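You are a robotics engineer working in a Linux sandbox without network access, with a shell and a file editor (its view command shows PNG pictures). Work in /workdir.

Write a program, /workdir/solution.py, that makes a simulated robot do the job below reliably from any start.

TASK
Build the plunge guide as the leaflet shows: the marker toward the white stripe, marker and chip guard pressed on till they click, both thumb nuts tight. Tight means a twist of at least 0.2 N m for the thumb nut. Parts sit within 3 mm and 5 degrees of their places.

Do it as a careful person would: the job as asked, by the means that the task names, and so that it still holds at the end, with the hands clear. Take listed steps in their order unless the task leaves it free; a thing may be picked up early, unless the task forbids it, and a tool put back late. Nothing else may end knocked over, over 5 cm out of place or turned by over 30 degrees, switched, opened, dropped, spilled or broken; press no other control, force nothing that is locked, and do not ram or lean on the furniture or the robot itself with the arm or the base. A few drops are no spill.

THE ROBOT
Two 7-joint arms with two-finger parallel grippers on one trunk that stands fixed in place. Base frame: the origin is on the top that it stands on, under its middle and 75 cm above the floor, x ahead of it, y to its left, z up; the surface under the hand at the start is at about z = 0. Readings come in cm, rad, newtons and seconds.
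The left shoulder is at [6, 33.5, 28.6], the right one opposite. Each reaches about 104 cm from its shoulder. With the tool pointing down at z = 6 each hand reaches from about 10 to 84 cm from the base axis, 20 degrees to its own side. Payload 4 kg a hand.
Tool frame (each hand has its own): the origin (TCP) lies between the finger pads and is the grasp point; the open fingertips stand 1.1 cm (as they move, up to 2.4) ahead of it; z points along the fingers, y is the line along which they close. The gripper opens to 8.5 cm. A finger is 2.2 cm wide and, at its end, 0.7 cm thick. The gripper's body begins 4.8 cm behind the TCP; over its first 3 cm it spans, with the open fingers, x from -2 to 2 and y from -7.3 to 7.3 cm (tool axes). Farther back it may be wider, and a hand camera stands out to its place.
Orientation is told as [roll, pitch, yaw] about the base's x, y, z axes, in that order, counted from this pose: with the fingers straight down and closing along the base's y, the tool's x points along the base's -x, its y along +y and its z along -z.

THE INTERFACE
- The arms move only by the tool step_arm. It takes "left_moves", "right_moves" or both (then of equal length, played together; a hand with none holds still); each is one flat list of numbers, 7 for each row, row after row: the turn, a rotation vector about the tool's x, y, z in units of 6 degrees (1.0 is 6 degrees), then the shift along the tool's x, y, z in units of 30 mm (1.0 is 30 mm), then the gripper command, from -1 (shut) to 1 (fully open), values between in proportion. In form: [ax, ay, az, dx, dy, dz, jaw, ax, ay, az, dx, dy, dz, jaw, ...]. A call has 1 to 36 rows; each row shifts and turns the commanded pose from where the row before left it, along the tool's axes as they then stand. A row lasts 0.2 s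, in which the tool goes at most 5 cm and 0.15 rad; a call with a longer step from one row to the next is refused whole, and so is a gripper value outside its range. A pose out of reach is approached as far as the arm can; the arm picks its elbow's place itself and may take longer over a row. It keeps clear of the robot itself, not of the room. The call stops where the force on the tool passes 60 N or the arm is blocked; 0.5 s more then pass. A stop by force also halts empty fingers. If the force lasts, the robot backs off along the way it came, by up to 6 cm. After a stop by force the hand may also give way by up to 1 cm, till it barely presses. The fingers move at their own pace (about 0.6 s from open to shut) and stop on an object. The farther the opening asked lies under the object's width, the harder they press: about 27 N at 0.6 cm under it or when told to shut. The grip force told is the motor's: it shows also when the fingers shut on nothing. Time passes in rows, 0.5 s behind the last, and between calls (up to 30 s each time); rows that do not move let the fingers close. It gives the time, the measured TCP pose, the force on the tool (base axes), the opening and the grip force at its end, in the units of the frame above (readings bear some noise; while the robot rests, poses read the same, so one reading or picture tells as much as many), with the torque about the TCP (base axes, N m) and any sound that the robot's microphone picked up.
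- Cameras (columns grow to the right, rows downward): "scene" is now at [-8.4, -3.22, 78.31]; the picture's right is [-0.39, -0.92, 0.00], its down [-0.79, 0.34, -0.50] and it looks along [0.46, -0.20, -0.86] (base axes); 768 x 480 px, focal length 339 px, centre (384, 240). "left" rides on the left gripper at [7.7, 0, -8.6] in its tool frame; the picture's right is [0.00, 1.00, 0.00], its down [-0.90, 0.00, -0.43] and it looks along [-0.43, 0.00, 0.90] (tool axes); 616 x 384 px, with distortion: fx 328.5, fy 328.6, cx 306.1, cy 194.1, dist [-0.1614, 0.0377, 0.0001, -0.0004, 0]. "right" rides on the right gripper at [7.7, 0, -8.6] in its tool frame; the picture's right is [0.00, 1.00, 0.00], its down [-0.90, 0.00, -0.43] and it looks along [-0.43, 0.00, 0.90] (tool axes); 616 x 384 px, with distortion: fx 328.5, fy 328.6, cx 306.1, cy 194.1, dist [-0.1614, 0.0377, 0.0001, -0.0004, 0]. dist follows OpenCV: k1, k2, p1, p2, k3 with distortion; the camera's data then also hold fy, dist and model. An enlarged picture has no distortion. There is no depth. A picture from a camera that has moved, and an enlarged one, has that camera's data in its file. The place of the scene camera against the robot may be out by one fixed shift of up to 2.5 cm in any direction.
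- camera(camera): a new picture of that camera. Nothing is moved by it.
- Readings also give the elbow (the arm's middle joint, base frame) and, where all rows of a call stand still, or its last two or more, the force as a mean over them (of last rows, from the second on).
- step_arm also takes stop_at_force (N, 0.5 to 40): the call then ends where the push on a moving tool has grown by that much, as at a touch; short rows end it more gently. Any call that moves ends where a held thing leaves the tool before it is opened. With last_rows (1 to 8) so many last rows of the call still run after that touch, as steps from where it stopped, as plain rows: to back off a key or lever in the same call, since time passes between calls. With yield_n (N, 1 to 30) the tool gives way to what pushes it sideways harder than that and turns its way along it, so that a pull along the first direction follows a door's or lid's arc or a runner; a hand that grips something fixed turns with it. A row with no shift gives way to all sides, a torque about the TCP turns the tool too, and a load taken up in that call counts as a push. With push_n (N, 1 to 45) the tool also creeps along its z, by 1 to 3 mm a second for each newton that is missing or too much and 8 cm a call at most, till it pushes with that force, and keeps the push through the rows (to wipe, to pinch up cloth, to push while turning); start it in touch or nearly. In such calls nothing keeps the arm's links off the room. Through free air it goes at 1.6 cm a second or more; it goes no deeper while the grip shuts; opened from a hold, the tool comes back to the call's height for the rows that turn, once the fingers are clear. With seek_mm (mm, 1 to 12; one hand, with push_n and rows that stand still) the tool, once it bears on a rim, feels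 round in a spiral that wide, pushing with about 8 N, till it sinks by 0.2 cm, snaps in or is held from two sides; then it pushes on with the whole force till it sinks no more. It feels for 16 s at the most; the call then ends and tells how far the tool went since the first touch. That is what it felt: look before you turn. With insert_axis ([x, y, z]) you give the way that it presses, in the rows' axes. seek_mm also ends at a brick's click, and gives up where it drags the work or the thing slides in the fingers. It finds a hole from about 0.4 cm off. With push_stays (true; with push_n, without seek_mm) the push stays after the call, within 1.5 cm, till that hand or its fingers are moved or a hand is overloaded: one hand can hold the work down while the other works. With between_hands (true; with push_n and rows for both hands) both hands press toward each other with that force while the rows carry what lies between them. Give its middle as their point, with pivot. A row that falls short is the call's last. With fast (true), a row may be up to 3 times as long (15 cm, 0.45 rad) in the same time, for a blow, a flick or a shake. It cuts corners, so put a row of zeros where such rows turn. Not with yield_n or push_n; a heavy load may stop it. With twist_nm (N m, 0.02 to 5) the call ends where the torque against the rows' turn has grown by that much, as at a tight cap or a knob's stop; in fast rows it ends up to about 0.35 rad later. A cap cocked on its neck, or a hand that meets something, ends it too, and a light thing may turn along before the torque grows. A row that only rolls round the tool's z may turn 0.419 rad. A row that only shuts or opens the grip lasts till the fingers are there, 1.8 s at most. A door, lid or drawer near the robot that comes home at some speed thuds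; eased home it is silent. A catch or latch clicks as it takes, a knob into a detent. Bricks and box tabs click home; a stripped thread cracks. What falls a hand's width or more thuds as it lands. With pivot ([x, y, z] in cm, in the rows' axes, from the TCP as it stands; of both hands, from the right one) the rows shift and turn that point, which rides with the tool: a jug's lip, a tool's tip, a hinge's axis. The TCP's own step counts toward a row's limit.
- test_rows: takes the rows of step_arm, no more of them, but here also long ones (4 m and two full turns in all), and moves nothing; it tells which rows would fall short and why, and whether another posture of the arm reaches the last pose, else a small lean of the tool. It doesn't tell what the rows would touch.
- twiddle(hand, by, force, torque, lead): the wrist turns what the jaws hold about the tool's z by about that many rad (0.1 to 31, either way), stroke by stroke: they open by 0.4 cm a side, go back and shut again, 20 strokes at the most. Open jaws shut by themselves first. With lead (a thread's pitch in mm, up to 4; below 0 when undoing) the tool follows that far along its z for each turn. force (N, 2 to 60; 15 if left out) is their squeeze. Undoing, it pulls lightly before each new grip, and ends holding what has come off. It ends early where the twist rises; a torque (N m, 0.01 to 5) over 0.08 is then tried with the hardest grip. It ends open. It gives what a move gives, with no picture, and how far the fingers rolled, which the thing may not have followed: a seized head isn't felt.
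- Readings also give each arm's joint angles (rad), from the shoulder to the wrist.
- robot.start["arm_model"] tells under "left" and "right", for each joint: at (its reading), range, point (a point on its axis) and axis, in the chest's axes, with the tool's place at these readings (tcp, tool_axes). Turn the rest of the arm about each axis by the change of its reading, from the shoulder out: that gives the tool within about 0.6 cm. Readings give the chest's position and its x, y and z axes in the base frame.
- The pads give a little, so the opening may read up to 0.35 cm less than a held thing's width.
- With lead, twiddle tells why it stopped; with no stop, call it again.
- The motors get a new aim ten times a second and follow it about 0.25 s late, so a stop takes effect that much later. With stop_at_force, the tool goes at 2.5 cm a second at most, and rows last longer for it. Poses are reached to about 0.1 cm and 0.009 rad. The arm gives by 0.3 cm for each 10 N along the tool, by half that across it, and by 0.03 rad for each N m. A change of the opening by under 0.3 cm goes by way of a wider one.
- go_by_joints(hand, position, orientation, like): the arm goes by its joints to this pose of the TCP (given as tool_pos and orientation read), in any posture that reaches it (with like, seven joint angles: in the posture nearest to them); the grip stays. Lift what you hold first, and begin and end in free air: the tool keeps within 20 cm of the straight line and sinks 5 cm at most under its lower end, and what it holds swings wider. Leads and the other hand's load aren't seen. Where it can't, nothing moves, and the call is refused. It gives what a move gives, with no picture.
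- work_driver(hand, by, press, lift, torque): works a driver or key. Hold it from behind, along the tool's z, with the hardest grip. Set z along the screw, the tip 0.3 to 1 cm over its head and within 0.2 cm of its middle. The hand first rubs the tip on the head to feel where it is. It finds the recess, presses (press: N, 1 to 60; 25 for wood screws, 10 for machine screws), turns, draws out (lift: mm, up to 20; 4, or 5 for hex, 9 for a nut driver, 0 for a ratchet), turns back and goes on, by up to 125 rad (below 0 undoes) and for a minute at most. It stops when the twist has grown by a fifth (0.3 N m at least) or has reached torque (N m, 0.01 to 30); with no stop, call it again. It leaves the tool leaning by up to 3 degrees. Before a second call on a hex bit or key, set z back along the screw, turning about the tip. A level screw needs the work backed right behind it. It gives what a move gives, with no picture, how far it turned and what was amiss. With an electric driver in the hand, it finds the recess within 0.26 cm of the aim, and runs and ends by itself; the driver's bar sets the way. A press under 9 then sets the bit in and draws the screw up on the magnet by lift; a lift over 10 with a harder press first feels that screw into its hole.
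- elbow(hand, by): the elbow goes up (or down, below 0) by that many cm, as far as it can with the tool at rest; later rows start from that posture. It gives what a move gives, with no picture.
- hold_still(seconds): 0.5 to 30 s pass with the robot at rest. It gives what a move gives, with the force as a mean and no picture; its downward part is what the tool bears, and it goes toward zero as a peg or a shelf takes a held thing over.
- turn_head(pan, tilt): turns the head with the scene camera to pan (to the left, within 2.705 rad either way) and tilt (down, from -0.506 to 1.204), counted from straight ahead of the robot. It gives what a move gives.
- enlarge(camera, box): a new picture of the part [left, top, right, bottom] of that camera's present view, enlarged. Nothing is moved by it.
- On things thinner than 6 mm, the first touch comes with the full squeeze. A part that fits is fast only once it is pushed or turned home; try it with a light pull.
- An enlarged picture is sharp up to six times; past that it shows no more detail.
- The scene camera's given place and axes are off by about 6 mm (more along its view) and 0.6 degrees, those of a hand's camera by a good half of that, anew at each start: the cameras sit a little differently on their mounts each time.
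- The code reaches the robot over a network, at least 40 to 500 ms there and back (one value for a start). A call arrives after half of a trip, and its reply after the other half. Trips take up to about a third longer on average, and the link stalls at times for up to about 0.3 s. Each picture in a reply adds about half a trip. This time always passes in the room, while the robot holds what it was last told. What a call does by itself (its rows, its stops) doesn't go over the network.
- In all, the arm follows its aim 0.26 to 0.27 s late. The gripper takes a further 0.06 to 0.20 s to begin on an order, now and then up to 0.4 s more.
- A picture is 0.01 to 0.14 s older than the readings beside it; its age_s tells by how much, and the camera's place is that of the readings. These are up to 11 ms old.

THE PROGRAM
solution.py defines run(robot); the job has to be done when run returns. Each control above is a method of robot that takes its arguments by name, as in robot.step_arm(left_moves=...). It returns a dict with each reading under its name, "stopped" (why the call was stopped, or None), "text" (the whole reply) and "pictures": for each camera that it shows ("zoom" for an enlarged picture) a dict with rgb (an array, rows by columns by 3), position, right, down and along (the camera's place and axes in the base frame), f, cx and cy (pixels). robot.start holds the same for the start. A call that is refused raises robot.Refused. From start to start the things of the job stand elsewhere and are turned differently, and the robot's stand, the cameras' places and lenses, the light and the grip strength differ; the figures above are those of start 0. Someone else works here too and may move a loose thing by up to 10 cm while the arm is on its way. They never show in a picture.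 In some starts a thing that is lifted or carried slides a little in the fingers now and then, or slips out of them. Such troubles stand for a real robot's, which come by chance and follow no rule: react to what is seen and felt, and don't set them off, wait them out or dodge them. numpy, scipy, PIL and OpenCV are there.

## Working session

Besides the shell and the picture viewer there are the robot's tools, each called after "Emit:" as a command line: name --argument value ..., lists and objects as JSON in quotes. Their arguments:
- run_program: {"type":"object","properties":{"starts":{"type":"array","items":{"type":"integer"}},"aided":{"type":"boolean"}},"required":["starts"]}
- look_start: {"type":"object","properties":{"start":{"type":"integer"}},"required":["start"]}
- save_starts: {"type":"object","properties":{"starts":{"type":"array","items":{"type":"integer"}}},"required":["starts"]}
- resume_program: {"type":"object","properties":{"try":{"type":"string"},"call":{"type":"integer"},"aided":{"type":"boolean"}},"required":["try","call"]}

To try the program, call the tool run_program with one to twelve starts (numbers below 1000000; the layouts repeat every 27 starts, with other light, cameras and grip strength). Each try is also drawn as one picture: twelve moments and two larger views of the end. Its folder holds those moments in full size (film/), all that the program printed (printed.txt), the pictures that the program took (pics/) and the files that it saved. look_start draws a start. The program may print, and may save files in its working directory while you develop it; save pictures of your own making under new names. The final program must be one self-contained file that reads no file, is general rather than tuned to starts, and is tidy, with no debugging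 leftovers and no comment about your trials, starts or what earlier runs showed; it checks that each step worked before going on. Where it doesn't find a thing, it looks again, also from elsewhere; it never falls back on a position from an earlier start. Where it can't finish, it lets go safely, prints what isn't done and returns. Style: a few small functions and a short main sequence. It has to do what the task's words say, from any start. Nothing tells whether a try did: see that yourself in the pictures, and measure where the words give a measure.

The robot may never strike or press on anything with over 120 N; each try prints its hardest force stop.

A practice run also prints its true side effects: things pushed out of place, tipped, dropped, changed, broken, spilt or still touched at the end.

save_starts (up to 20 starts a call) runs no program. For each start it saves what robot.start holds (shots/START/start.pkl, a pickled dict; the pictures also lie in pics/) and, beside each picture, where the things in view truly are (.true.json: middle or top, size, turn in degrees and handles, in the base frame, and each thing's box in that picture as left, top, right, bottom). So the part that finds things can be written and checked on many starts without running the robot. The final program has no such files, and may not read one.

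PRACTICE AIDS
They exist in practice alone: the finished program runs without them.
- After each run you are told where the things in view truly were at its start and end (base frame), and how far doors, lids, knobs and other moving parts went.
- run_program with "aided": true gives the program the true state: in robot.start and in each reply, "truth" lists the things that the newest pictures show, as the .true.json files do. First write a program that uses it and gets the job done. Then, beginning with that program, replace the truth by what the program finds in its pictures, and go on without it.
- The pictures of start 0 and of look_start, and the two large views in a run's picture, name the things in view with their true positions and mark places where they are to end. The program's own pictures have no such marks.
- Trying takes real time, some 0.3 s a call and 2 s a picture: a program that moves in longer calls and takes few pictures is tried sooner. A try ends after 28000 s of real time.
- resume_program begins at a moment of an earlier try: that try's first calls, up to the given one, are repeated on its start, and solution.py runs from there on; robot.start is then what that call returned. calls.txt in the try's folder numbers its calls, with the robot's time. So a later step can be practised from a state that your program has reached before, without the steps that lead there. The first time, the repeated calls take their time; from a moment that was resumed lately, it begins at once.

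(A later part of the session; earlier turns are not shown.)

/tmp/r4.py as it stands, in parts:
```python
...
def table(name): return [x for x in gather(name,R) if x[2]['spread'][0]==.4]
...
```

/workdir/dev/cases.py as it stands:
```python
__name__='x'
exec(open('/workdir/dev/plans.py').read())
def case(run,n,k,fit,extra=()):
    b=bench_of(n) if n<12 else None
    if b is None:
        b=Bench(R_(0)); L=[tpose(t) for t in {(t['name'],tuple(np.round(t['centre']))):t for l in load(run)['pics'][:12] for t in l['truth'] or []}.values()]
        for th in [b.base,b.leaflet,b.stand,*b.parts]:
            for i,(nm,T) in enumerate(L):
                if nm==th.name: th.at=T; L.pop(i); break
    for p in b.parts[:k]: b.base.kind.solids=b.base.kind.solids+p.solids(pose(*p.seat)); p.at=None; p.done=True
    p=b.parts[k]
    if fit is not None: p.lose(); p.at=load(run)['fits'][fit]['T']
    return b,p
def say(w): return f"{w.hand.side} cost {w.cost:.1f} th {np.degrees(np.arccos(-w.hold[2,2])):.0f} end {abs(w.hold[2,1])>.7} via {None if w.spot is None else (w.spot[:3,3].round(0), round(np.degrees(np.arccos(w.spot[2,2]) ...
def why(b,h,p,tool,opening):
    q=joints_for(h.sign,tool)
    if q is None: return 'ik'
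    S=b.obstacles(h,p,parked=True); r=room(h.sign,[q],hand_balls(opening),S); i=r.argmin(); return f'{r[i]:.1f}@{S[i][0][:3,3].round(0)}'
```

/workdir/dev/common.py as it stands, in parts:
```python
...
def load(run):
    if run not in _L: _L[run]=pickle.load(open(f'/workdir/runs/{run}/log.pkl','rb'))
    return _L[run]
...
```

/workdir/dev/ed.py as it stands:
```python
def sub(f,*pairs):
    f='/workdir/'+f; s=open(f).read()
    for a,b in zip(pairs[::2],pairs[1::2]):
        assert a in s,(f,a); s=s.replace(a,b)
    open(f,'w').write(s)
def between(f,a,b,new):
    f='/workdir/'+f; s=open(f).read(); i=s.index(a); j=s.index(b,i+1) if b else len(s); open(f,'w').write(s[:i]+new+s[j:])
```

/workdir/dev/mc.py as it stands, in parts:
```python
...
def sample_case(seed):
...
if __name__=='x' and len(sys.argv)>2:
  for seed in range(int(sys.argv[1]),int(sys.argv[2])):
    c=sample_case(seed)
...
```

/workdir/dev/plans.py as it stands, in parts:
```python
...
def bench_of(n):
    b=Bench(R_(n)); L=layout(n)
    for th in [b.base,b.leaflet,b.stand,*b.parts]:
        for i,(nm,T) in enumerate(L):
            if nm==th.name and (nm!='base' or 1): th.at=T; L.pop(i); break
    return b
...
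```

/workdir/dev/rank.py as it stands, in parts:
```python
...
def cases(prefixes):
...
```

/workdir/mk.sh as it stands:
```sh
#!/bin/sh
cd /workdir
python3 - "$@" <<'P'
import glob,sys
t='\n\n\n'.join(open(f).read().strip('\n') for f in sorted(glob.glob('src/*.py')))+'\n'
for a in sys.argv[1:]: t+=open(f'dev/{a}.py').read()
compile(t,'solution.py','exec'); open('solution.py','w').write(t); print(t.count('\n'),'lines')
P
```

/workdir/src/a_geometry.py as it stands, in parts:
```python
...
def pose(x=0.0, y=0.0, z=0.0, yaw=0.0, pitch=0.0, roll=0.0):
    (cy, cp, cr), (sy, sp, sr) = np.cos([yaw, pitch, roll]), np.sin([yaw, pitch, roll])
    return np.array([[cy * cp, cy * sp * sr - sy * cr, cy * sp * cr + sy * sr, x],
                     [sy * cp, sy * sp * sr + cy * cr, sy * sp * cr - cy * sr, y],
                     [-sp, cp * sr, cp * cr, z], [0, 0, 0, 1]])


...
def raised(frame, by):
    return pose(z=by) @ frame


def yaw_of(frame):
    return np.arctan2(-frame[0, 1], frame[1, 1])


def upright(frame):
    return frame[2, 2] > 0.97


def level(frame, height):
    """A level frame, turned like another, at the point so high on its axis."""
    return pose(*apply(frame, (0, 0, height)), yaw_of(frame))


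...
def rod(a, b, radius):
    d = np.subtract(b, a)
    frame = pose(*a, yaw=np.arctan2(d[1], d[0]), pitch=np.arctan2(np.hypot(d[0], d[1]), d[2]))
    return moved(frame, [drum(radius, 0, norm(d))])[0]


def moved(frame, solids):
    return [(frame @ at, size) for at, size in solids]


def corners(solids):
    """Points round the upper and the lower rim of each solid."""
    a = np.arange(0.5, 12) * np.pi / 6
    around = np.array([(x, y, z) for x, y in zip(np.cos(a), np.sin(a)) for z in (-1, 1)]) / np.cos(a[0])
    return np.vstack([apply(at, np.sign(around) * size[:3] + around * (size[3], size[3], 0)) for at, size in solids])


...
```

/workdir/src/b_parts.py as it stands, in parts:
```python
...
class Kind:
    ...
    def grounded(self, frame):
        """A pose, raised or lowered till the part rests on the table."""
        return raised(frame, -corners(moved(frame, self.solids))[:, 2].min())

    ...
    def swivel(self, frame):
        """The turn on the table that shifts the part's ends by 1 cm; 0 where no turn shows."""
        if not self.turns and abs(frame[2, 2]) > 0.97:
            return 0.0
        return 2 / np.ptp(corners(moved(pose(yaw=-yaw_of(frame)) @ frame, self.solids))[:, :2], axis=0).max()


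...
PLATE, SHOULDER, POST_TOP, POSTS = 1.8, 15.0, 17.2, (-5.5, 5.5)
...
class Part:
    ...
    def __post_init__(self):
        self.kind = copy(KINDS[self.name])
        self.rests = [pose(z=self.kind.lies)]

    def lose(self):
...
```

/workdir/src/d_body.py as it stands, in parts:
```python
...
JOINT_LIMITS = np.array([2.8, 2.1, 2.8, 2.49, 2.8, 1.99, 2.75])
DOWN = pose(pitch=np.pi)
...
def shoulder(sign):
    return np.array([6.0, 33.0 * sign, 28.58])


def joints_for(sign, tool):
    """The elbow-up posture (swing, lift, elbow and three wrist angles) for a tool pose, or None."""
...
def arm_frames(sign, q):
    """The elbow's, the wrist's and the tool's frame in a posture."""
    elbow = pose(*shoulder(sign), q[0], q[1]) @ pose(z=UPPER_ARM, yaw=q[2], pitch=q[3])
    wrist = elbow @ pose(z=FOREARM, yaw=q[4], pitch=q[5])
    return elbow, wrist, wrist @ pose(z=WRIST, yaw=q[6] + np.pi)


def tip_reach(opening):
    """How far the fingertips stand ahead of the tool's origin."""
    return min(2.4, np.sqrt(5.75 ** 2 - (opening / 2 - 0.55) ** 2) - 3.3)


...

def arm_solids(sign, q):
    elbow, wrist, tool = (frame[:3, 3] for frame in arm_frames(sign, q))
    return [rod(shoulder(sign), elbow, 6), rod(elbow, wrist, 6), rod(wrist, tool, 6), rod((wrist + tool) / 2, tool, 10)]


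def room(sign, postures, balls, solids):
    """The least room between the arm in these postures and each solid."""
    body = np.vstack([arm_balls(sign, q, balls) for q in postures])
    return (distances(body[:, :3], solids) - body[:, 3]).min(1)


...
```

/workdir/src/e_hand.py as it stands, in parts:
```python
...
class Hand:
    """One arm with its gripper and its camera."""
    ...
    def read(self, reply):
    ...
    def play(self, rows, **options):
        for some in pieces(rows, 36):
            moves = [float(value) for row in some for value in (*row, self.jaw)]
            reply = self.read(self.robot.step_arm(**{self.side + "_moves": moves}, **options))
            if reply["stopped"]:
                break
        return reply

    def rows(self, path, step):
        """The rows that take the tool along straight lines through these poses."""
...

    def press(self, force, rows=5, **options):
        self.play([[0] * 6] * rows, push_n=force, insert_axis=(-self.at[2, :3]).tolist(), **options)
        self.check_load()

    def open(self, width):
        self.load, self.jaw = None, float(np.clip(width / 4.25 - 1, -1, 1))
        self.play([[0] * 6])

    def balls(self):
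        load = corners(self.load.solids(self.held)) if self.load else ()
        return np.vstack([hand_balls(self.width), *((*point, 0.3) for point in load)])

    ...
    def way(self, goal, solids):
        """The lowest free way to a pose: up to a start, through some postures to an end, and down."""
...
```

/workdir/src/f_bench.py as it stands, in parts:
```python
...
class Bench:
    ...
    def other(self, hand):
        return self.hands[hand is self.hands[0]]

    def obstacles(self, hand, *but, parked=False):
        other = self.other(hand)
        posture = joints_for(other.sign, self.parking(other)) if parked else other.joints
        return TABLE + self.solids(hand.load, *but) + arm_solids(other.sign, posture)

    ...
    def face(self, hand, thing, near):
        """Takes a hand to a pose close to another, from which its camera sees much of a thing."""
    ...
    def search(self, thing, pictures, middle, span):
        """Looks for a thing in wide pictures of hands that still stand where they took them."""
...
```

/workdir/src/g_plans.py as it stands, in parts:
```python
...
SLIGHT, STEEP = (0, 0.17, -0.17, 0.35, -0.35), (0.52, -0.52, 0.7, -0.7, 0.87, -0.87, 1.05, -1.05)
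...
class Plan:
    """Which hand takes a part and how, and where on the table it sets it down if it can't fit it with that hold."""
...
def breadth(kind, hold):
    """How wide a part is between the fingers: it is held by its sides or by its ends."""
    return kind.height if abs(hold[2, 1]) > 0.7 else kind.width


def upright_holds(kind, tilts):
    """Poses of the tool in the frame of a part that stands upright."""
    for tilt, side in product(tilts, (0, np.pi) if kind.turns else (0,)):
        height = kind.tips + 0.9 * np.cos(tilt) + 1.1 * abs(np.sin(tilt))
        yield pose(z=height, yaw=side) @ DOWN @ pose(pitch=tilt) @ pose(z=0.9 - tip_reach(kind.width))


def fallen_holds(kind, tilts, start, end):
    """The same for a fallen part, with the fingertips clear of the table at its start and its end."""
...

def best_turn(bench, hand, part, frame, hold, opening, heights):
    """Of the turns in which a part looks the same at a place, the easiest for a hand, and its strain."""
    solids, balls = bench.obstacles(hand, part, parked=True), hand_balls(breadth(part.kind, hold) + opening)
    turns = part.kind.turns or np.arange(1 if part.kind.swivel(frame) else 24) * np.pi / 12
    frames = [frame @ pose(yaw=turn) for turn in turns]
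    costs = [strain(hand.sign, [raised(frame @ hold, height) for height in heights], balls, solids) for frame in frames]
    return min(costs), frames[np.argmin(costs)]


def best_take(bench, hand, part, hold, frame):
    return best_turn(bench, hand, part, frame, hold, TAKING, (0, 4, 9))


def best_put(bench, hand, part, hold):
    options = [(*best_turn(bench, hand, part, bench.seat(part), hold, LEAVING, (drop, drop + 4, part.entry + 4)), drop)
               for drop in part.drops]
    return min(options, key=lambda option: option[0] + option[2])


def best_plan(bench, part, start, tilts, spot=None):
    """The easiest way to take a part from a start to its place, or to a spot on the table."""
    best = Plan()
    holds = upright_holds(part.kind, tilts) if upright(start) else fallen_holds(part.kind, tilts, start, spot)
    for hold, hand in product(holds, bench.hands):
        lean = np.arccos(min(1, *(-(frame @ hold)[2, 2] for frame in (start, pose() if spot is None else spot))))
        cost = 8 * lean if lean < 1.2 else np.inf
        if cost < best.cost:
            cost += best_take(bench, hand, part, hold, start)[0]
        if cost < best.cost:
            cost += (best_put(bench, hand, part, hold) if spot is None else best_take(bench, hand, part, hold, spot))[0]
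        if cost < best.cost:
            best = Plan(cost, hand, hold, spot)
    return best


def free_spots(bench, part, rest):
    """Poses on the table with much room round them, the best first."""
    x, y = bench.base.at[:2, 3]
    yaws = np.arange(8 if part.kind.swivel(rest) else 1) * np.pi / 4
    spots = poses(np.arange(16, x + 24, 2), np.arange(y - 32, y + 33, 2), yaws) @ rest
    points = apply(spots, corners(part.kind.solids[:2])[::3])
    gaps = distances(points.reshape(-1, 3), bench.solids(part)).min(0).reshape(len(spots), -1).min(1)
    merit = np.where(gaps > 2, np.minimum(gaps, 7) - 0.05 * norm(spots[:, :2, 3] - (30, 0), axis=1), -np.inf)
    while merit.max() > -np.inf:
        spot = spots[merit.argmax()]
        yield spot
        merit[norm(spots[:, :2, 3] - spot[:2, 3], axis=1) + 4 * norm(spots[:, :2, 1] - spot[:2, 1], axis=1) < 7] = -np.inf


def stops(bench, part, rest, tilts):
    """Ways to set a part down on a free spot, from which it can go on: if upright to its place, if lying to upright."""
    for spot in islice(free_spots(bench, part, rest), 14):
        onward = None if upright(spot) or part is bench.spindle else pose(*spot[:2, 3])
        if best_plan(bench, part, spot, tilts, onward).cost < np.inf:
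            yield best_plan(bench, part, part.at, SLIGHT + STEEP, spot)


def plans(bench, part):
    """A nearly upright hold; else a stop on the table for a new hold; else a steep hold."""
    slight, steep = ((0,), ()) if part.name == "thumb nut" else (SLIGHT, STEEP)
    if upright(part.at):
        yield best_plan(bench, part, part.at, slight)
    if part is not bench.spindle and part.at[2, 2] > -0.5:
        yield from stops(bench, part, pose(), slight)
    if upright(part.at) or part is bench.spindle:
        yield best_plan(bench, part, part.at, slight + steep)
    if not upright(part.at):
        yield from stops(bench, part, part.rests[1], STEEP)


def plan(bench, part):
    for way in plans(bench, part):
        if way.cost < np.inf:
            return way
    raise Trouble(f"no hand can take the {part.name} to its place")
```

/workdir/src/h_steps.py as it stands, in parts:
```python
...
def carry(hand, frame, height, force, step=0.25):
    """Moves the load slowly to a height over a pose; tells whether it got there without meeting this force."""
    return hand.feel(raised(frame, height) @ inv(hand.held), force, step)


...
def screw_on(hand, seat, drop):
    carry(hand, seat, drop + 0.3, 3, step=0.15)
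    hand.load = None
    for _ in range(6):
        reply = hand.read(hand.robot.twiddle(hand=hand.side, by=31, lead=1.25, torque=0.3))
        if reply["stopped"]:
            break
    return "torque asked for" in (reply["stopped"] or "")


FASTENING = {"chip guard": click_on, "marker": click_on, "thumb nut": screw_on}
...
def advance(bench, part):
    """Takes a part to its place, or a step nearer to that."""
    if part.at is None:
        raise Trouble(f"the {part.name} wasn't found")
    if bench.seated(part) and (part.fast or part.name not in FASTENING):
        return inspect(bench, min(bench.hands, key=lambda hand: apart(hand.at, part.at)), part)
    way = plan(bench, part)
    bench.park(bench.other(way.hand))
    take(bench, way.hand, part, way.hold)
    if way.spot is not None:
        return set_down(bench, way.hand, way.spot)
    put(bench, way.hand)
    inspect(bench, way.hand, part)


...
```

```bash
cd /workdir && cat > dev/nuts.py <<'E'
import sys,pickle,glob,re,numpy as np
for d in sorted(glob.glob(f'/workdir/runs/{sys.argv[1]}_start*'),key=lambda d:int(d.split('start')[-1])):
    D=pickle.load(open(d+'/log.pkl','rb')); C=D['calls']; L=open(d+'/log.txt').read().split('\n')
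    for i,(name,kw,r) in enumerate(C):
        if name=='twiddle' and C[i-1][0]!='twiddle':
            s=kw['hand']; p=C[i-1][2]
            j=max(k for k in range(i) if C[k][0]=='enlarge'); line=[l for l in L if l.startswith(f'[{j+1} ') and 'fit#' in l][0]
            at=np.array(re.search(r'at \[(.*?)\]',line)[1].split(),float); off=np.array(re.search(r'true-off \[(.*?)\]',line)[1].split(),float) if 'true-off' in line else np.zeros(3)
            t0=np.array(C[j-1][2][s+'_tool_pos']); true=at-off-t0
            posts=None
            for pic in D['pics'][::-1]:
                b=[t for t in pic['truth'] or [] if t['name']=='plunge guide base']
                if b: b=b[0]; y=np.radians(b['yaw']); posts=[np.array(b['centre'][:2])+k*5.5*np.array([np.cos(y),np.sin(y)]) for k in(1,-1)]; break
            def rel(r):
                q=np.array(r[s+'_tool_pos'])+true
                return np.r_[min((q[:2]-po for po in posts),key=np.linalg.norm) if posts else q[:2],q[2]].round(2)
            print(d.split('start')[-1],s[0],'pre',rel(C[i-2][2]),'stop',rel(p),p[s+'_ft_force'],bool(p['stopped']),'after',rel(r),r[s+'_ft_force'],round(r['time_s']-p['time_s']),(r['stopped'] or '')[:30])
E
python3 dev/nuts.py 015; grep -h "twiddle" runs/011_start12/log.txt | cut -c1-250
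```

```text
0 l pre [ 1.000e-02 -1.400e-01  1.747e+01] stop [ 0.02 -0.1  16.93] [-0.6, 0.6, 0.1] True after [-1.000e-02  1.700e-01  1.687e+01] [-0.3, -0.4, 0.2] 11 
0 l pre [-1.000e-02 -1.500e-01  1.745e+01] stop [-0.   -0.11 16.94] [0.5, 1.3, -0.1] True after [ 1.000e-02 -4.000e-02  1.686e+01] [0.7, -0.6, -0.8] 20 
1 l pre [ 0.06  0.05 17.44] stop [ 0.1   0.04 16.9 ] [0.4, -0.1, -0.2] True after [ 0.06 -0.05 16.84] [-0.2, -0.6, 0.5] 20 
1 l pre [-1.00e-02  4.00e-02  1.75e+01] stop [-4.000e-02  1.000e-02  1.695e+01] [-0.4, 0.0, -0.2] True after [-0.08 -0.05 16.84] [0.3, 0.6, 0.0] 20 
2 l pre [ 0.13 -0.1  17.83] stop [ 0.03  0.02 16.97] [-0.7, 0.0, 0.0] True after [ 0.07  0.13 16.92] [-0.4, -0.9, -0.3] 21 
2 l pre [ 0.15  0.04 17.84] stop [ 0.09  0.05 16.95] [-0.7, -0.1, 0.0] True after [ 0.09  0.06 16.82] [0.2, 0.2, 0.2] 20 
3 r pre [-0.02  0.06 17.78] stop [ 0.    0.02 16.99] [-1.0, 0.0, 0.3] True after [1.000e-02 9.000e-02 1.697e+01] [0.1, 0.1, 0.0] 19 
3 r pre [-0.06 -0.02 17.45] stop [ 1.000e-02 -3.000e-02  1.694e+01] [0.4, -0.6, -0.3] True after [ 0.03  0.03 16.82] [0.0, 0.0, 0.3] 21 
4 r pre [-0.09  0.17 17.43] stop [-0.03  0.07 16.95] [-1.9, -2.7, 0.2] True after [-0.05  0.07 16.9 ] [0.2, 0.6, 0.3] 20 
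4 r pre [-0.12  0.03 17.65] stop [-0.17 -0.   16.95] [0.2, 0.7, -0.4] True after [-0.2  -0.05 16.89] [-0.3, -0.7, -0.1] 20 
5 r pre [ 0.02  0.08 17.61] stop [ 0.04  0.12 16.97] [0.6, 2.1, -2.1] True after [ 0.05  0.16 16.89] [-0.8, 0.6, -0.2] 20 
5 r pre [-0.19  0.02 17.71] stop [-0.08  0.08 16.87] [-0.8, -0.4, -0.3] True after [-0.07  0.04 16.8 ] [0.8, -0.4, -0.3] 10 
6 r pre [ 0.05  0.06 17.73] stop [ 0.04  0.05 16.94] [0.3, 0.8, 0.9] True after [-1.000e-02 -7.000e-02  1.685e+01] [0.4, 0.3, 0.5] 20 
6 r pre [-0.08  0.12 17.55] stop [-6.000e-02  1.000e-02  1.697e+01] [0.2, -0.8, 0.3] True after [-0.05 -0.12 16.91] [-0.1, 0.0, -0.2] 20 
7 l pre [-1.00e-02  3.00e-02  1.75e+01] stop [8.000e-02 1.000e-02 1.694e+01] [0.3, -0.1, -0.3] True after [ 0.14  0.02 16.87] [0.1, 0.1, 0.0] 20 
7 l pre [-0.02 -0.28 17.86] stop [-0.04 -0.29 17.19] [0.2, 1.1, -0.8] True after [-1.000e-02 -1.800e-01  1.719e+01] [-0.4, 1.1, 1.3] 20 
9 r pre [ 0.06  0.1  17.35] stop [ 0.06  0.06 16.86] [0.0, -1.7, -0.5] True after [ 0.09  0.08 16.79] [-0.5, 0.3, 0.9] 20 
9 r pre [-0.06 -0.06 17.74] stop [-0.02 -0.03 16.95] [0.5, 0.0, 0.4] True after [-0.07 -0.15 16.87] [0.4, -0.8, -0.4] 10 
10 r pre [-1.000e-02  3.000e-02  1.759e+01] stop [ 0.    0.11 17.01] [0.2, -0.1, 0.2] True after [ 0.02  0.22 17.  ] [-0.5, -0.3, 0.7] 20 
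10 r pre [ 0.02  0.05 17.5 ] stop [ 0.03 -0.   16.89] [-0.8, 0.0, -0.7] True after [ 0.14  0.2  16.8 ] [0.2, -0.3, 0.1] 11 
12 l pre [-0.04 -0.12 17.66] stop [-0.1  -0.07 16.96] [-3.8, -0.7, 1.9] True after [-0.08  0.   16.83] [0.2, 0.6, -0.2] 20 
12 l pre [ 0.1   0.05 17.84] stop [ 0.03 -0.03 17.07] [-2.3, 1.1, -1.1] True after [-0.03 -0.44 17.  ] [-0.3, 0.5, -0.1] 23 the grip shut on nothing
[308 562s]   > twiddle fingers rolled: 14.486 | strokes: 6
[309 623s]   > twiddle fingers rolled: 13.963 | strokes: 5
[310 678s]   > twiddle fingers rolled: 8.727 | strokes: 5 | stopped: the twist at the wrist rose to the torque asked for
[336 778s]   > twiddle fingers rolled: 15.882 | strokes: 6
[337 850s]   > twiddle fingers rolled: 15.708 | strokes: 6
[338 904s]   > twiddle fingers rolled: 7.575 | strokes: 5 | stopped: the twist at the wrist rose to the torque asked for
```

```bash
cd /workdir && cat dev/plans.py; cat > /tmp/t.py <<'E'
exec(open('/workdir/dev/cases.py').read())
b,p=case(None,8,8,None); D=load('015_start8'); h=b.hands[0]; o=b.hands[1]
r=D['calls'][258][2]; h.read(r); o.read(r); print(h.at[:3,3],h.joints,o.at[:3,3])
p.at=raised(D['fits'][86]['T'],8); h.load=p; h.held=inv(h.at)@p.at; print(h.held.round(2))
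_,seat,drop=best_put(b,h,p,inv(h.held)); print(_,seat.round(2))
above=raised(seat,p.entry+3)@inv(h.held); near=raised(above,max(26-above[2,3],0))
go=b.go
def g(hand,goal):
    print('goal',goal[:3,3],joints_for(hand.sign,goal)); S=b.obstacles(hand)
    try: print(hand.way(goal,S))
    except Trouble as e: print(e)
    for height in np.arange(hand.at[2,3],56,6):
        s,e=hand.above(hand.at,height),hand.above(goal,height); f,l=joints_for(1,s),joints_for(1,e)
        r=room(1,np.linspace(f,l,25),hand.balls(),S); print(height.round(),s[2,3].round(),e[2,3].round(),r.min().round(1),S[r.argmin()][0][:3,3].round())
b.go=g; b.face(h,b.base,near)
E
python3 /tmp/t.py
```

```text
exec(open('/workdir/dev/common.py').read())
import json
class R_:
    def __init__(s,n): s.start=pickle.load(open(f'/workdir/shots/{n}/start.pkl','rb'))
def layout(n):
    d={}
    for c in('scene','left','right'):
        for t in json.load(open(f'/workdir/shots/{n}/pics/000_{c}.true.json'))['things']: d[(t['name'],tuple(np.round(t['centre'])))]=t
    for r in glob.glob('/workdir/runs/*/log.pkl'):
        k=os.path.basename(os.path.dirname(r))
        if k[:3]=='008' and int(k.split('start')[1])%27==n:
            for l in load(k):
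                for t in l['truth'] or []: d[(t['name'],tuple(np.round(t['centre'])))]=t
    return [tpose(t) for t in d.values()]
def bench_of(n):
    b=Bench(R_(n)); L=layout(n)
    for th in [b.base,b.leaflet,b.stand,*b.parts]:
        for i,(nm,T) in enumerate(L):
            if nm==th.name and (nm!='base' or 1): th.at=T; L.pop(i); break
    return b
if __name__=='__main__':
  for n in map(int,sys.argv[1:]):
    b=bench_of(n); out=[]
    for p in b.parts:
        if p.at is None: out.append(p.name[:4]+':?')
        else:
            try:
                w=plan(b,p); o=f"{p.name[:4]}:{w.hand.side[0]}{np.degrees(np.arccos(-w.hold[2,2])):.0f}"
                if w.spot is not None: p.at=w.spot; w=plan(b,p); o+=f">{p.at[0,3]:.0f},{p.at[1,3]:.0f}>{w.hand.side[0]}{np.degrees(np.arccos(-w.hold[2,2])):.0f}"
                out.append(o+f"({w.cost:.1f})")
            except Trouble: out.append(p.name[:4]+':NONE')
        b.base.kind.solids=b.base.kind.solids+p.solids(pose(*p.seat)); p.at=None
    print(n,b.base.at[:2,3],*out)
[ 33.67 -31.69  11.52] [-1.169  1.187  0.021  0.443 -0.021  1.513 -1.162] [ 40.04 -37.7   49.98]
[[-1.   -0.01 -0.    0.  ]
 [-0.01  1.    0.   -0.02]
 [ 0.    0.   -1.    2.54]
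 [ 0.    0.    0.    1.  ]]
0.008285699141381614 [[-0.03 -1.    0.   25.6 ]
 [ 1.   -0.03  0.    2.3 ]
 [ 0.    0.    1.   15.  ]
 [ 0.    0.    0.    1.  ]]
goal [16.593  1.927 26.   ] [-1.243  0.108  0.     1.906  0.001  1.131  0.287]
the left arm has no free way
12.0 12.0 26.0 -1.8 [ 40. -38.  58.]
18.0 15.0 26.0 -3.7 [ 40. -38.  58.]
24.0 15.0 26.0 -3.7 [ 40. -38.  58.]
30.0 15.0 30.0 -4.0 [ 40. -38.  58.]
36.0 15.0 36.0 -4.1 [ 40. -38.  58.]
42.0 15.0 42.0 -4.6 [ 40. -38.  58.]
48.0 15.0 48.0 -4.9 [ 40. -38.  58.]
54.0 15.0 51.0 -5.1 [ 40. -38.  58.]
```

```bash
cd /workdir && cat > dev/nutx.py <<'E'


def run(robot):
    h = Hand(robot, "left", 1); h.jaw = -1.0
    def say(what, r): print(what, r["time_s"], h.at[:3, 3].round(2), h.joints[6].round(2), r["left_ft_force"], r["left_ft_torque"], h.width, r["stopped"])
    z = dict(insert_axis=(-h.at[2, :3]).tolist())
    say("start", robot.start)
    say("press", h.play([[0] * 6] * 5, push_n=5, **z))
    at = h.at; say("pull", h.play(h.rows([raised(at, 0.5)], 0.15), stop_at_force=4))
    say("back", h.play([[0] * 6] * 5, push_n=5, **z))
    for k in range(3):
        say("turn", h.play([[0, 0, 2.5, 0, 0, 0]] * 3, push_n=5, **z))
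        at = h.at; say("pull", h.play(h.rows([raised(at, 0.5)], 0.15), stop_at_force=4))
        say("back", h.play([[0] * 6] * 5, push_n=5, **z))
    r = h.read(robot.twiddle(hand="left", by=8, lead=1.25, torque=0.3)); say("twiddle", r); print(r["text"][-200:])
E
./mk.sh nutx
```

```text
1273 lines
```

Emit:
resume_program --try "015_start12" --call 304 --aided true

```text
start 12: the program crashed; ended at 469 s after 0 calls; force stops 0; side effects: guide nut is still touched; picture: runs/016_start12/film.png
truly, at the start (base frame, cm): plunge guide base middle [25.1, 3.2, 8.6], turned -100.0 degrees; drill bush middle [14.8, 14.1, 1.4], turned -100.0 degrees; green spring middle [30.9, 18.1, 2.8], turned -88.0 degrees; green spring middle [26.8, 16.0, 2.8], turned 5.0 degrees; guide carriage middle [10.5, -13.9, 1.5], turned -66.0 degrees; flanged bearing middle [22.9, 33.3, 1.2], turned -129.0 degrees; drill spindle middle [36.3, 33.1, 7.8], turned -75.0 degrees; guide bridge middle [24.6, -29.1, 1.6], turned -26.0 degrees; chip guard middle [22.9, 25.0, 1.7], turned -99.0 degrees; tracking marker middle [19.5, -39.7, 1.7], turned -82.0 degrees; thumb nut middle [31.8, -10.5, 0.9], turned -59.0 degrees; thumb nut middle [32.2, -18.7, 0.9], turned -81.0 degrees; leaflet middle [53.0, -4.5, 13.3], turned -73.0 degrees; spindle stand middle [36.3, 33.0, 3.0], turned -75.0 degrees; bridge rest middle [24.6, -29.1, 0.5], turned -28.0 degrees
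truly, at the end (base frame, cm): plunge guide base middle [25.1, 3.2, 8.6], turned -100.0 degrees; drill bush middle [25.1, 3.2, 1.8], turned -139.0 degrees; green spring middle [24.1, -2.3, 4.6], turned -81.0 degrees; green spring middle [26.0, 8.6, 4.6], turned 16.0 degrees; guide carriage middle [23.5, 3.5, 8.8], turned -100.0 degrees; flanged bearing middle [25.1, 3.2, 10.3], turned -173.0 degrees; drill spindle middle [25.1, 3.2, 9.7], turned -146.0 degrees; guide bridge middle [25.1, 3.2, 15.6], turned -100.0 degrees; chip guard middle [25.1, 3.2, 3.5], turned -139.0 degrees; tracking marker middle [21.1, 3.9, 10.2], turned 28.0 degrees; thumb nut middle [24.2, -2.2, 18.0], turned -97.0 degrees; thumb nut middle [26.0, 8.6, 17.8], turned 15.0 degrees; leaflet middle [53.0, -4.5, 13.3], turned -73.0 degrees; bridge rest middle [24.5, -29.1, 0.5], turned -28.0 degrees; spindle stand middle [36.3, 33.0, 3.0], turned -75.0 degrees
Traceback (most recent call last):
  File "solution.py", line 1262, in run
    h = Hand(robot, "left", 1); h.jaw = -1.0
  File "solution.py", line 576, in __init__
    self.view = Picture(robot.start["pictures"][side], self)
                        ~~~~~~~~~~~~~~~~~~~~~~~^^^^^^
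KeyError: 'left'
```

```bash
cd /workdir && sed -i 's/^    h = Hand(robot, "left", 1); h.jaw = -1.0/    global Picture; Picture = lambda *a: None; robot.start["pictures"] = {"left": 0, "right": 0}\n    h = Hand(robot, "left", 1); h.jaw = -1.0/' dev/nutx.py && ./mk.sh nutx
```

```text
1274 lines
```

Emit:
resume_program --try "015_start12" --call 304 --aided true

```text
start 12: the program ran to its end; ended at 531 s after 13 calls; force stops 0; side effects: none; picture: runs/017_start12/film.png
truly, at the start (base frame, cm): plunge guide base middle [25.1, 3.2, 8.6], turned -100.0 degrees; drill bush middle [14.8, 14.1, 1.4], turned -100.0 degrees; green spring middle [30.9, 18.1, 2.8], turned -88.0 degrees; green spring middle [26.8, 16.0, 2.8], turned 5.0 degrees; guide carriage middle [10.5, -13.9, 1.5], turned -66.0 degrees; flanged bearing middle [22.9, 33.3, 1.2], turned -129.0 degrees; drill spindle middle [36.3, 33.1, 7.8], turned -75.0 degrees; guide bridge middle [24.6, -29.1, 1.6], turned -26.0 degrees; chip guard middle [22.9, 25.0, 1.7], turned -99.0 degrees; tracking marker middle [19.5, -39.7, 1.7], turned -82.0 degrees; thumb nut middle [31.8, -10.5, 0.9], turned -59.0 degrees; thumb nut middle [32.2, -18.7, 0.9], turned -81.0 degrees; leaflet middle [53.0, -4.5, 13.3], turned -73.0 degrees; spindle stand middle [36.3, 33.0, 3.0], turned -75.0 degrees; bridge rest middle [24.6, -29.1, 0.5], turned -28.0 degrees
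truly, at the end (base frame, cm): plunge guide base middle [25.1, 3.2, 8.6], turned -100.0 degrees; drill bush middle [25.1, 3.2, 1.8], turned -139.0 degrees; green spring middle [24.1, -2.3, 4.6], turned -81.0 degrees; green spring middle [26.0, 8.6, 4.6], turned 16.0 degrees; guide carriage middle [23.5, 3.5, 8.8], turned -100.0 degrees; flanged bearing middle [25.1, 3.2, 10.3], turned -173.0 degrees; drill spindle middle [25.1, 3.2, 9.7], turned -146.0 degrees; guide bridge middle [25.1, 3.2, 15.6], turned -100.0 degrees; chip guard middle [25.1, 3.2, 3.5], turned -139.0 degrees; tracking marker middle [21.1, 3.9, 10.2], turned 28.0 degrees; thumb nut middle [24.1, -2.2, 17.6], turned 39.0 degrees; thumb nut middle [26.0, 8.6, 17.8], turned 15.0 degrees; leaflet middle [53.0, -4.5, 13.3], turned -73.0 degrees; bridge rest middle [24.5, -29.1, 0.5], turned -28.0 degrees; spindle stand middle [36.3, 33.0, 3.0], turned -75.0 degrees
start 468.7 [24.19 -2.25 19.81] 0.64 [-2.6, 1.8, 0.4] [0.03, 0.03, 0.01] 2.68 stopped in row 7 (left hand): the force on the tool changed by as much as was asked; the commanded pose now lies on the row's line, as far along as the tool got
press 470.3 [24.17 -2.25 19.67] 0.64 [-0.7, 1.5, 4.1] [0.05, 0.04, -0.02] 2.68 None
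pull 471.4 [24.17 -2.24 19.67] 0.64 [-0.8, 0.9, -1.2] [0.01, 0.04, 0.01] 2.68 stopped in row 3 (left hand): the force on the tool changed by as much as was asked; the commanded pose now lies on the row's line, as far along as the tool got
back 473.0 [24.17 -2.24 19.67] 0.64 [-0.6, 1.3, 3.7] [0.02, 0.03, 0.02] 2.68 None
turn 474.8 [24.12 -2.21 19.65] 1.34 [-3.9, 1.4, 4.9] [0.06, -0.02, -0.02] 2.68 None
pull 476.1 [24.12 -2.22 19.65] 1.34 [-2.8, 1.6, -2.9] [-0.04, -0.03, -0.04] 2.68 None
back 477.7 [24.12 -2.22 19.64] 1.34 [-3.7, 3.3, 4.1] [0.02, 0.05, -0.04] 2.68 None
turn 479.5 [24.12 -2.2  19.59] 2.04 [-2.4, 3.5, 5.5] [0.0, 0.02, 0.01] 2.68 None
pull 480.9 [24.11 -2.2  19.59] 2.04 [-1.0, 1.0, -0.3] [0.04, 0.02, -0.02] 2.68 stopped in row 4 (left hand): the force on the tool changed by as much as was asked; the commanded pose now lies on the row's line, as far along as the tool got
back 482.5 [24.12 -2.2  19.59] 2.04 [-2.6, 3.9, 5.1] [0.05, 0.06, 0.02] 2.68 None
turn 484.2 [24.13 -2.19 19.56] 2.71 [-1.3, 4.1, 4.9] [0.04, 0.06, 0.0] 2.68 None
pull 485.8 [24.13 -2.2  19.56] 2.71 [0.0, 3.5, -0.5] [0.01, 0.04, -0.04] 2.68 stopped in row 4 (left hand): the force on the tool changed by as much as was asked; the commanded pose now lies on the row's line, as far along as the tool got
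back 487.4 [24.13 -2.2  19.56] 2.71 [-1.0, 3.6, 4.0] [0.05, 0.07, 0.0] 2.68 None
twiddle 531.3 [24.16 -2.19 19.46] 1.22 [-0.7, 0.2, 0.3] [-0.03, -0.01, 0.01] 4.05 None

right_elbow: [10.53, -33.96, 70.37]
chest position: [0.0, -0.02, 28.59]
chest axes: [[1.0, 0.0, 0.0], [0.0, 1.0, 0.0], [0.0, 0.0, 1.0]]
head pan, tilt: [0.049, 1.159]
fingers rolled: 7.994
strokes: 4
```

```bash
cd /workdir && cat > dev/slips.py <<'E'
import sys,pickle,glob,re,numpy as np
for f in sorted(glob.glob('/workdir/runs/*/log.pkl')):
    k=f.split('/')[-2]
    if k[:3]<sys.argv[1]: continue
    D=pickle.load(open(f,'rb'))
    if not isinstance(D,dict) or 'calls' not in D: continue
    C=D['calls']; L=open(f[:-3]+'txt').read().split('\n')
    for i,(name,kw,r) in enumerate(C):
        if 'held thing left' in (r.get('stopped') or ''):
            s='left' if 'left hand' in r['stopped'] else 'right'
            takes=[m for l in L if (m:=re.match(r'\[(\d+) (\d+)s\] take \w+ (.*) done',l)) and int(m[1])<=i+1]
            if not takes: continue
            m=takes[-1]; p0=C[int(m[1])-1][2].get(s+'_tool_pos') or C[int(m[1])-2][2].get(s+'_tool_pos')
            print(k,m[3],'calls after',i+1-int(m[1]),name,'t',round(r['time_s']-int(m[2])),'from',p0,'at',r[s+'_tool_pos'])
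E
python3 dev/slips.py 009
```

```text
012_start10 thumb nut calls after 2 go_by_joints t 4 from [40.25, -9.49, 10.81] at [27.78, 4.8, 22.12]
013_start2 spring calls after 2 go_by_joints t 7 from [24.34, 12.3, 2.43] at [21.36, 16.7, 6.89]
015_start10 carriage calls after 2 step_arm t 6 from [14.01, -6.56, 3.58] at [14.0, -6.65, 23.48]
015_start2 carriage calls after 1 step_arm t 2 from [14.41, -17.68, 3.57] at [14.35, -17.7, 11.64]
015_start3 spring calls after 2 go_by_joints t 4 from [33.07, 18.39, 6.46] at [14.99, 16.31, 26.74]
015_start3 bridge calls after 1 step_arm t 2 from [28.31, -24.31, 3.52] at [28.39, -24.28, 11.51]
```

```bash
cd /workdir && cat dev/ed.py && cat > /tmp/e.py <<'E'
exec(open('/workdir/dev/ed.py').read())
sub('src/e_hand.py','''    def press(self, force, rows=5, **options):
        self.play([[0] * 6] * rows, push_n=force,''','''    def press(self, force, roll=0.0, **options):
        self.play([[0, 0, np.degrees(roll) / 30, 0, 0, 0]] * 5, push_n=force,''')
sub('src/h_steps.py','''    carry(hand, seat, drop + 0.3, 3, step=0.15)
    hand.load = None
''','''    carry(hand, seat, drop + 0.3, 3, step=0.15)
    hand.press(5)
    hand.press(5, roll=np.clip(JOINT_LIMITS[6] - 0.2 - hand.joints[6], 0, 1.6))
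    hand.load = None
''')
E
python3 /tmp/e.py; cat > dev/quick.py <<'E'


class _Quick:
    def __init__(s, r): s.r = r
    def __getattr__(s, n): return getattr(s.r, n)
    def twiddle(s, **k): return {**s.r.twiddle(**{**k, 'by': 4}), 'stopped': 'torque asked for'}
_screw = FASTENING["thumb nut"]
def _short(hand, seat, drop):
    part, r = hand.load, hand.robot; hand.robot = _Quick(r)
    try: ok = _screw(hand, seat, drop)
    finally: hand.robot = r
    part.seat = (*part.seat[:2], SHOULDER + 1.2 + 0.65)
    return ok
FASTENING["thumb nut"] = _short
E
./mk.sh; python3 dev/plans.py 11; python3 - <<'E'
exec(open('/workdir/dev/cases.py').read())
b=bench_of(11)
for t in [b.base,b.leaflet,b.stand,*b.parts]: print(t.name, None if t.at is None else (t.at[:3,3].round(1), round(np.degrees(yaw_of(t.at)))))
E
ls shots/11/pics runs | grep -i "11\|png"
```

```text
def sub(f,*pairs):
    f='/workdir/'+f; s=open(f).read()
    for a,b in zip(pairs[::2],pairs[1::2]):
        assert a in s,(f,a); s=s.replace(a,b)
    open(f,'w').write(s)
def between(f,a,b,new):
    f='/workdir/'+f; s=open(f).read(); i=s.index(a); j=s.index(b,i+1) if b else len(s); open(f,'w').write(s[:i]+new+s[j:])
1260 lines
11 [  7.4 -17.6] dril:l0(2.4) chip:l0(2.3) spri:NONE spri:l20(3.6) carr:NONE mark:r20(4.9) bear:l0(3.6) spin:r10(2.0) brid:r40>30,0>l10(3.0) thum:l0(2.0) thum:NONE
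base (array([  7.4, -17.6,   0. ]), -94)
leaflet (array([ 37.9, -29.9,   0. ]), -87)
stand (array([13.2, 17.7,  0. ]), -105)
drill bush (array([ -3.8, -15.3,   0. ]), -118)
chip guard (array([10.6,  7.6,  0. ]), -55)
spring (array([ 9.9, -0.6,  0. ]), -115)
spring (array([19.5,  1.6,  0. ]), -60)
carriage (array([ -3.7, -35.4,   0. ]), -85)
marker (array([  0.7, -58.9,   0. ]), -101)
bearing (array([-5.2,  9.2,  0. ]), -65)
spindle (array([13.2, 17.9,  0.6]), -105)
bridge (array([  5.4, -50.9,   1. ]), 0)
thumb nut (array([ 17.3, -19.6,   0. ]), -106)
thumb nut (array([ 22.5, -27.4,   0. ]), -79)
008_start11
011_start12
011_start2
shots/11/pics:
000_left.png
000_right.png
000_scene.png
```

View /workdir/shots/11/pics/000_scene.png

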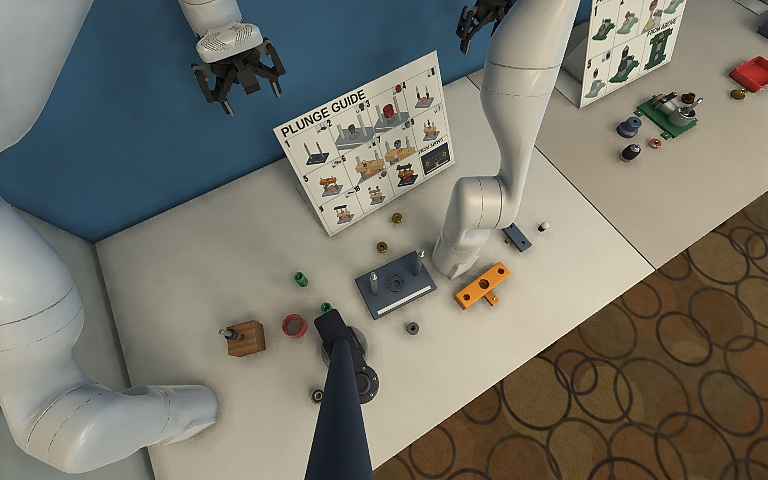

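```bash
cd /workdir && cp -r src old/src_015 && cat > /tmp/e.py <<'E'
exec(open('/workdir/dev/ed.py').read())
# margins and turns between the hands
sub('src/d_body.py','''def arm_solids(sign, q):
    elbow, wrist, tool = (frame[:3, 3] for frame in arm_frames(sign, q))
    return [rod(shoulder(sign), elbow, 6), rod(elbow, wrist, 6), rod(wrist, tool, 6), rod((wrist + tool) / 2, tool, 10)]
''','''def arm_solids(sign, q, margin=0):
    elbow, wrist, tool = (frame[:3, 3] for frame in arm_frames(sign, q))
    return [rod(shoulder(sign), elbow, 6), rod(elbow, wrist, 6), rod(wrist, tool, 6 + margin),
            rod((wrist + tool) / 2, tool, 10 + margin)]
''')
sub('src/f_bench.py','arm_solids(other.sign, posture)','arm_solids(other.sign, posture, 5 * parked)')
sub('src/b_parts.py','''        self.rests = [pose(z=self.kind.lies)]
''','''        self.rests, self.tried = [pose(z=self.kind.lies)], []
''')
sub('src/h_steps.py','''    way = plan(bench, part)
''','''    way = plan(bench, part)
    part.tried.append(way.hand)
''')
# makeshift holds
sub('src/g_plans.py','''    """How wide a part is between the fingers: it is held by its sides or by its ends."""
    return kind.height if abs(hold[2, 1]) > 0.7 else kind.width
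''','''    """How wide a part is between the fingers: it is held by its sides, or else by its ends or askew."""
    return kind.width if abs(hold[2, 1]) < 0.01 else np.ptp(corners(kind.solids) @ hold[:3, 1])
''','''def best_turn(''','''def makeshift_holds(kind, start):
    """Holds that only get a part out of a tight place: askew, off the middle of the pads, or high up."""
    rest = kind.grounded(start)
    turns = np.arange(24) * np.pi / 12 if kind.swivel(start) else (0, np.pi / 24)
    tips = {0.3, max(min(corners(moved(rest, kind.solids))[:, 2].max() - 0.7, PLATE + 0.25), 0.3)}
    for turn, tilt, shift, height in product(turns, (0, 0.3, 0.6, -0.3, -0.6), (0, 0.6, -0.6), tips):
        place = pose(*level(rest, kind.height / 2)[:2, 3], height + 1.1 * abs(np.sin(tilt)), yaw_of(rest) + turn)
        hold = inv(rest) @ place @ DOWN @ pose(pitch=tilt) @ pose(x=shift)
        if breadth(kind, hold) < 7:
            yield hold @ pose(z=-tip_reach(breadth(kind, hold)))


def best_turn(''')
between('src/g_plans.py','def best_plan(','def free_spots(','''def best_plan(bench, part, start, holds, spot=None):
    """The easiest way to take a part from a start to its place, or to a spot on the table."""
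    best = Plan()
    for hold, hand in product(holds, bench.hands):
        lean = np.arccos(min(1, *(-(frame @ hold)[2, 2] for frame in (start, pose() if spot is None else spot))))
        cost = 8 * lean + 2 * part.tried.count(hand) if lean < 1.2 else np.inf
        if cost < best.cost:
            cost += best_take(bench, hand, part, hold, start)[0]
        if cost < best.cost:
            cost += (best_put(bench, hand, part, hold) if spot is None else best_take(bench, hand, part, hold, spot))[0]
        if cost < best.cost:
            best = Plan(cost, hand, hold, spot)
    return best


def proper_plan(bench, part, start, tilts, spot=None):
    holds = upright_holds(part.kind, tilts) if upright(start) else fallen_holds(part.kind, tilts, start, spot)
    return best_plan(bench, part, start, holds, spot)


''')
between('src/g_plans.py','def stops(','def plan(','''def stops(bench, part, rest, tilts):
    """Ways to set a part down on a free spot, from which it can go on: if upright to its place, if lying to upright."""
    for spot in islice(free_spots(bench, part, rest), 14):
        onward = None if upright(spot) or part is bench.spindle else pose(*spot[:2, 3])
        if proper_plan(bench, part, spot, tilts, onward).cost < np.inf:
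            yield proper_plan(bench, part, part.at, SLIGHT + STEEP, spot)


def shifts(bench, part):
    """Ways to get a part onto a free spot just as it lies."""
    rest = inv(level(part.at, part.kind.height / 2)) @ part.at
    holds = [hold for hold in makeshift_holds(part.kind, part.at)
             if any(best_take(bench, hand, part, hold, part.at)[0] < np.inf for hand in bench.hands)]
    for spot in islice(free_spots(bench, part, part.kind.grounded(rest)), 14):
        yield best_plan(bench, part, part.at, holds, spot)


def plans(bench, part):
    """A nearly upright hold; else a stop on the table for a new hold; else a steep hold; else any hold."""
    slight, steep = ((0,), ()) if part.name == "thumb nut" else (SLIGHT, STEEP)
    if upright(part.at):
        yield proper_plan(bench, part, part.at, slight)
    if part is not bench.spindle and part.at[2, 2] > -0.5:
        yield from stops(bench, part, pose(), slight)
    if upright(part.at) or part is bench.spindle:
        yield proper_plan(bench, part, part.at, slight + steep)
    if not upright(part.at):
        yield from stops(bench, part, part.rests[1], STEEP)
    if part.dropped:
        yield from shifts(bench, part)


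''')
E
python3 /tmp/e.py; ./mk.sh; sed -i 's/for seed in range(int(sys.argv\[1\]),int(sys.argv\[2\])):/for seed in (range(int(sys.argv[1]),int(sys.argv[2])) if len(sys.argv)==3 else map(int,sys.argv[1:])):/' dev/mc.py; (python3 dev/mc.py 8 10 11 12 28 29 > /tmp/1 2>&1 & python3 dev/mc.py 31 47 62 65 68 79 > /tmp/2 2>&1; wait); cat /tmp/1 /tmp/2
```

```text
1289 lines
OK 8 L7 spring p90 [ 17. -19.] touch True lE1 l9 l1 16
OK 10 L8 thumb nut p90 [33. -2.] touch True lE3 l13 l2 8
OK 11 L1 chip guard p90 [16. 11.] touch True rE0 l8 r2 7
OK 12 L6 spring p90 [18. 20.] touch True rE1 l9 r2 14
OK 28 L7 thumb nut p90 [ 24. -22.] touch True lE3 l11 r2 7
OK 29 L10 drill bush p180 [18. 11.] touch False l2 l10 l12 l3 10
OK 31 L6 thumb nut p180 [33. 20.] touch True r3 r10 r10 r2 14
NONE 47 L1 spindle p86 [ 9. -2.] touch True 5
OK 62 L4 bearing p180 [13. 11.] touch True r0 l0 l0 l0 l0 24
OK 65 L1 drill bush p180 [29. 11.] touch False r0 r10 l10 l2 12
OK 68 L5 marker p87 [31.  9.] touch False lE2 lE3 l9 r1 12
OK 79 L1 thumb nut p53 [15.  3.] touch True rE4 r6 r2 7
```

```bash
cd /workdir && cat > /tmp/t.py <<'E'
import sys; sys.argv=sys.argv[:1]
exec(open('/workdir/dev/mc.py').read())
b,p,n,step=sample_case(62); w=plan(b,p); p.at=w.spot; print(p.at.round(2))
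for spot in islice(free_spots(b,p,p.rests[1]),4):
    print(spot[:3,3].round(1), len(list(fallen_holds(p.kind,STEEP,spot,pose(*spot[:2,3])))), proper_plan(b,p,spot,STEEP,pose(*spot[:2,3])).cost, len(list(fallen_holds(p.kind,SLIGHT+STEEP,p.at,spot))))
    for h in fallen_holds(p.kind,SLIGHT+STEEP,p.at,spot):
        l=[round(np.degrees(np.arccos(-(f@h)[2,2]))) for f in(p.at,spot)]
        if max(l)<68: print('  ',l,[(round(best_take(b,hand,p,h,p.at)[0],1),round(best_take(b,hand,p,h,spot)[0],1)) for hand in b.hands], why(b,b.hands[0],p,spot@h,4.4))
E
python3 /tmp/t.py
```

```text
[[-1.   0.   0.  22. ]
 [-0.   1.   0.  -0.3]
 [-0.   0.  -1.   2.4]
 [ 0.   0.   0.   1. ]]
[23.2 -0.3  1.6] 32 inf 26
   [30, 60] [(np.float64(1.9), inf), (np.float64(2.0), inf)] -5.4@[47.  5. 13.]
   [30, 60] [(np.float64(1.2), inf), (np.float64(1.2), inf)] ik
   [40, 50] [(np.float64(2.3), inf), (inf, inf)] -2.3@[47.  5. 13.]
   [40, 50] [(np.float64(1.2), inf), (np.float64(1.2), inf)] ik
   [50, 40] [(inf, np.float64(1.2)), (inf, np.float64(1.2))] 0.5@[ 0.  0. -4.]
   [50, 40] [(np.float64(1.5), inf), (np.float64(1.2), inf)] ik
   [60, 30] [(inf, np.float64(1.1)), (inf, np.float64(1.1))] 0.5@[ 0.  0. -4.]
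   [60, 30] [(inf, np.float64(2.1)), (inf, np.float64(2.1))] 0.5@[ 0.  0. -4.]
[22.   0.9  1.6] 32 inf 26
   [30, 60] [(np.float64(1.9), inf), (np.float64(2.0), inf)] ik
   [30, 60] [(np.float64(1.2), inf), (np.float64(1.2), inf)] ik
   [40, 50] [(np.float64(2.3), inf), (inf, inf)] ik
   [40, 50] [(np.float64(1.2), inf), (np.float64(1.2), inf)] ik
   [50, 40] [(inf, inf), (inf, inf)] ik
   [50, 40] [(np.float64(1.5), inf), (np.float64(1.2), inf)] ik
   [60, 30] [(inf, inf), (inf, inf)] ik
   [60, 30] [(inf, inf), (inf, inf)] ik
[22.  -1.5  1.6] 32 inf 26
   [30, 60] [(np.float64(1.9), inf), (np.float64(2.0), inf)] -1.8@[ 0.  0. -4.]
   [30, 60] [(np.float64(1.2), inf), (np.float64(1.2), inf)] ik
   [40, 50] [(np.float64(2.3), inf), (inf, inf)] -1.3@[ 20. -12.   2.]
   [40, 50] [(np.float64(1.2), inf), (np.float64(1.2), inf)] ik
   [50, 40] [(inf, np.float64(1.7)), (inf, inf)] 0.5@[ 0.  0. -4.]
   [50, 40] [(np.float64(1.5), inf), (np.float64(1.2), inf)] ik
   [60, 30] [(inf, np.float64(1.1)), (inf, inf)] 0.5@[ 0.  0. -4.]
   [60, 30] [(inf, inf), (inf, inf)] ik
[20.8 -0.3  1.6] 32 inf 26
   [30, 60] [(np.float64(1.9), inf), (np.float64(2.0), inf)] -6.8@[-8.  0. 40.]
   [30, 60] [(np.float64(1.2), inf), (np.float64(1.2), inf)] ik
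   [40, 50] [(np.float64(2.3), inf), (inf, inf)] -7.4@[-8.  0. 40.]
   [40, 50] [(np.float64(1.2), inf), (np.float64(1.2), inf)] ik
   [50, 40] [(inf, inf), (inf, inf)] -2.9@[-8.  0. 40.]
   [50, 40] [(np.float64(1.5), inf), (np.float64(1.2), inf)] ik
   [60, 30] [(inf, inf), (inf, inf)] -1.2@[-1.  0. 10.]
   [60, 30] [(inf, inf), (inf, inf)] ik
```

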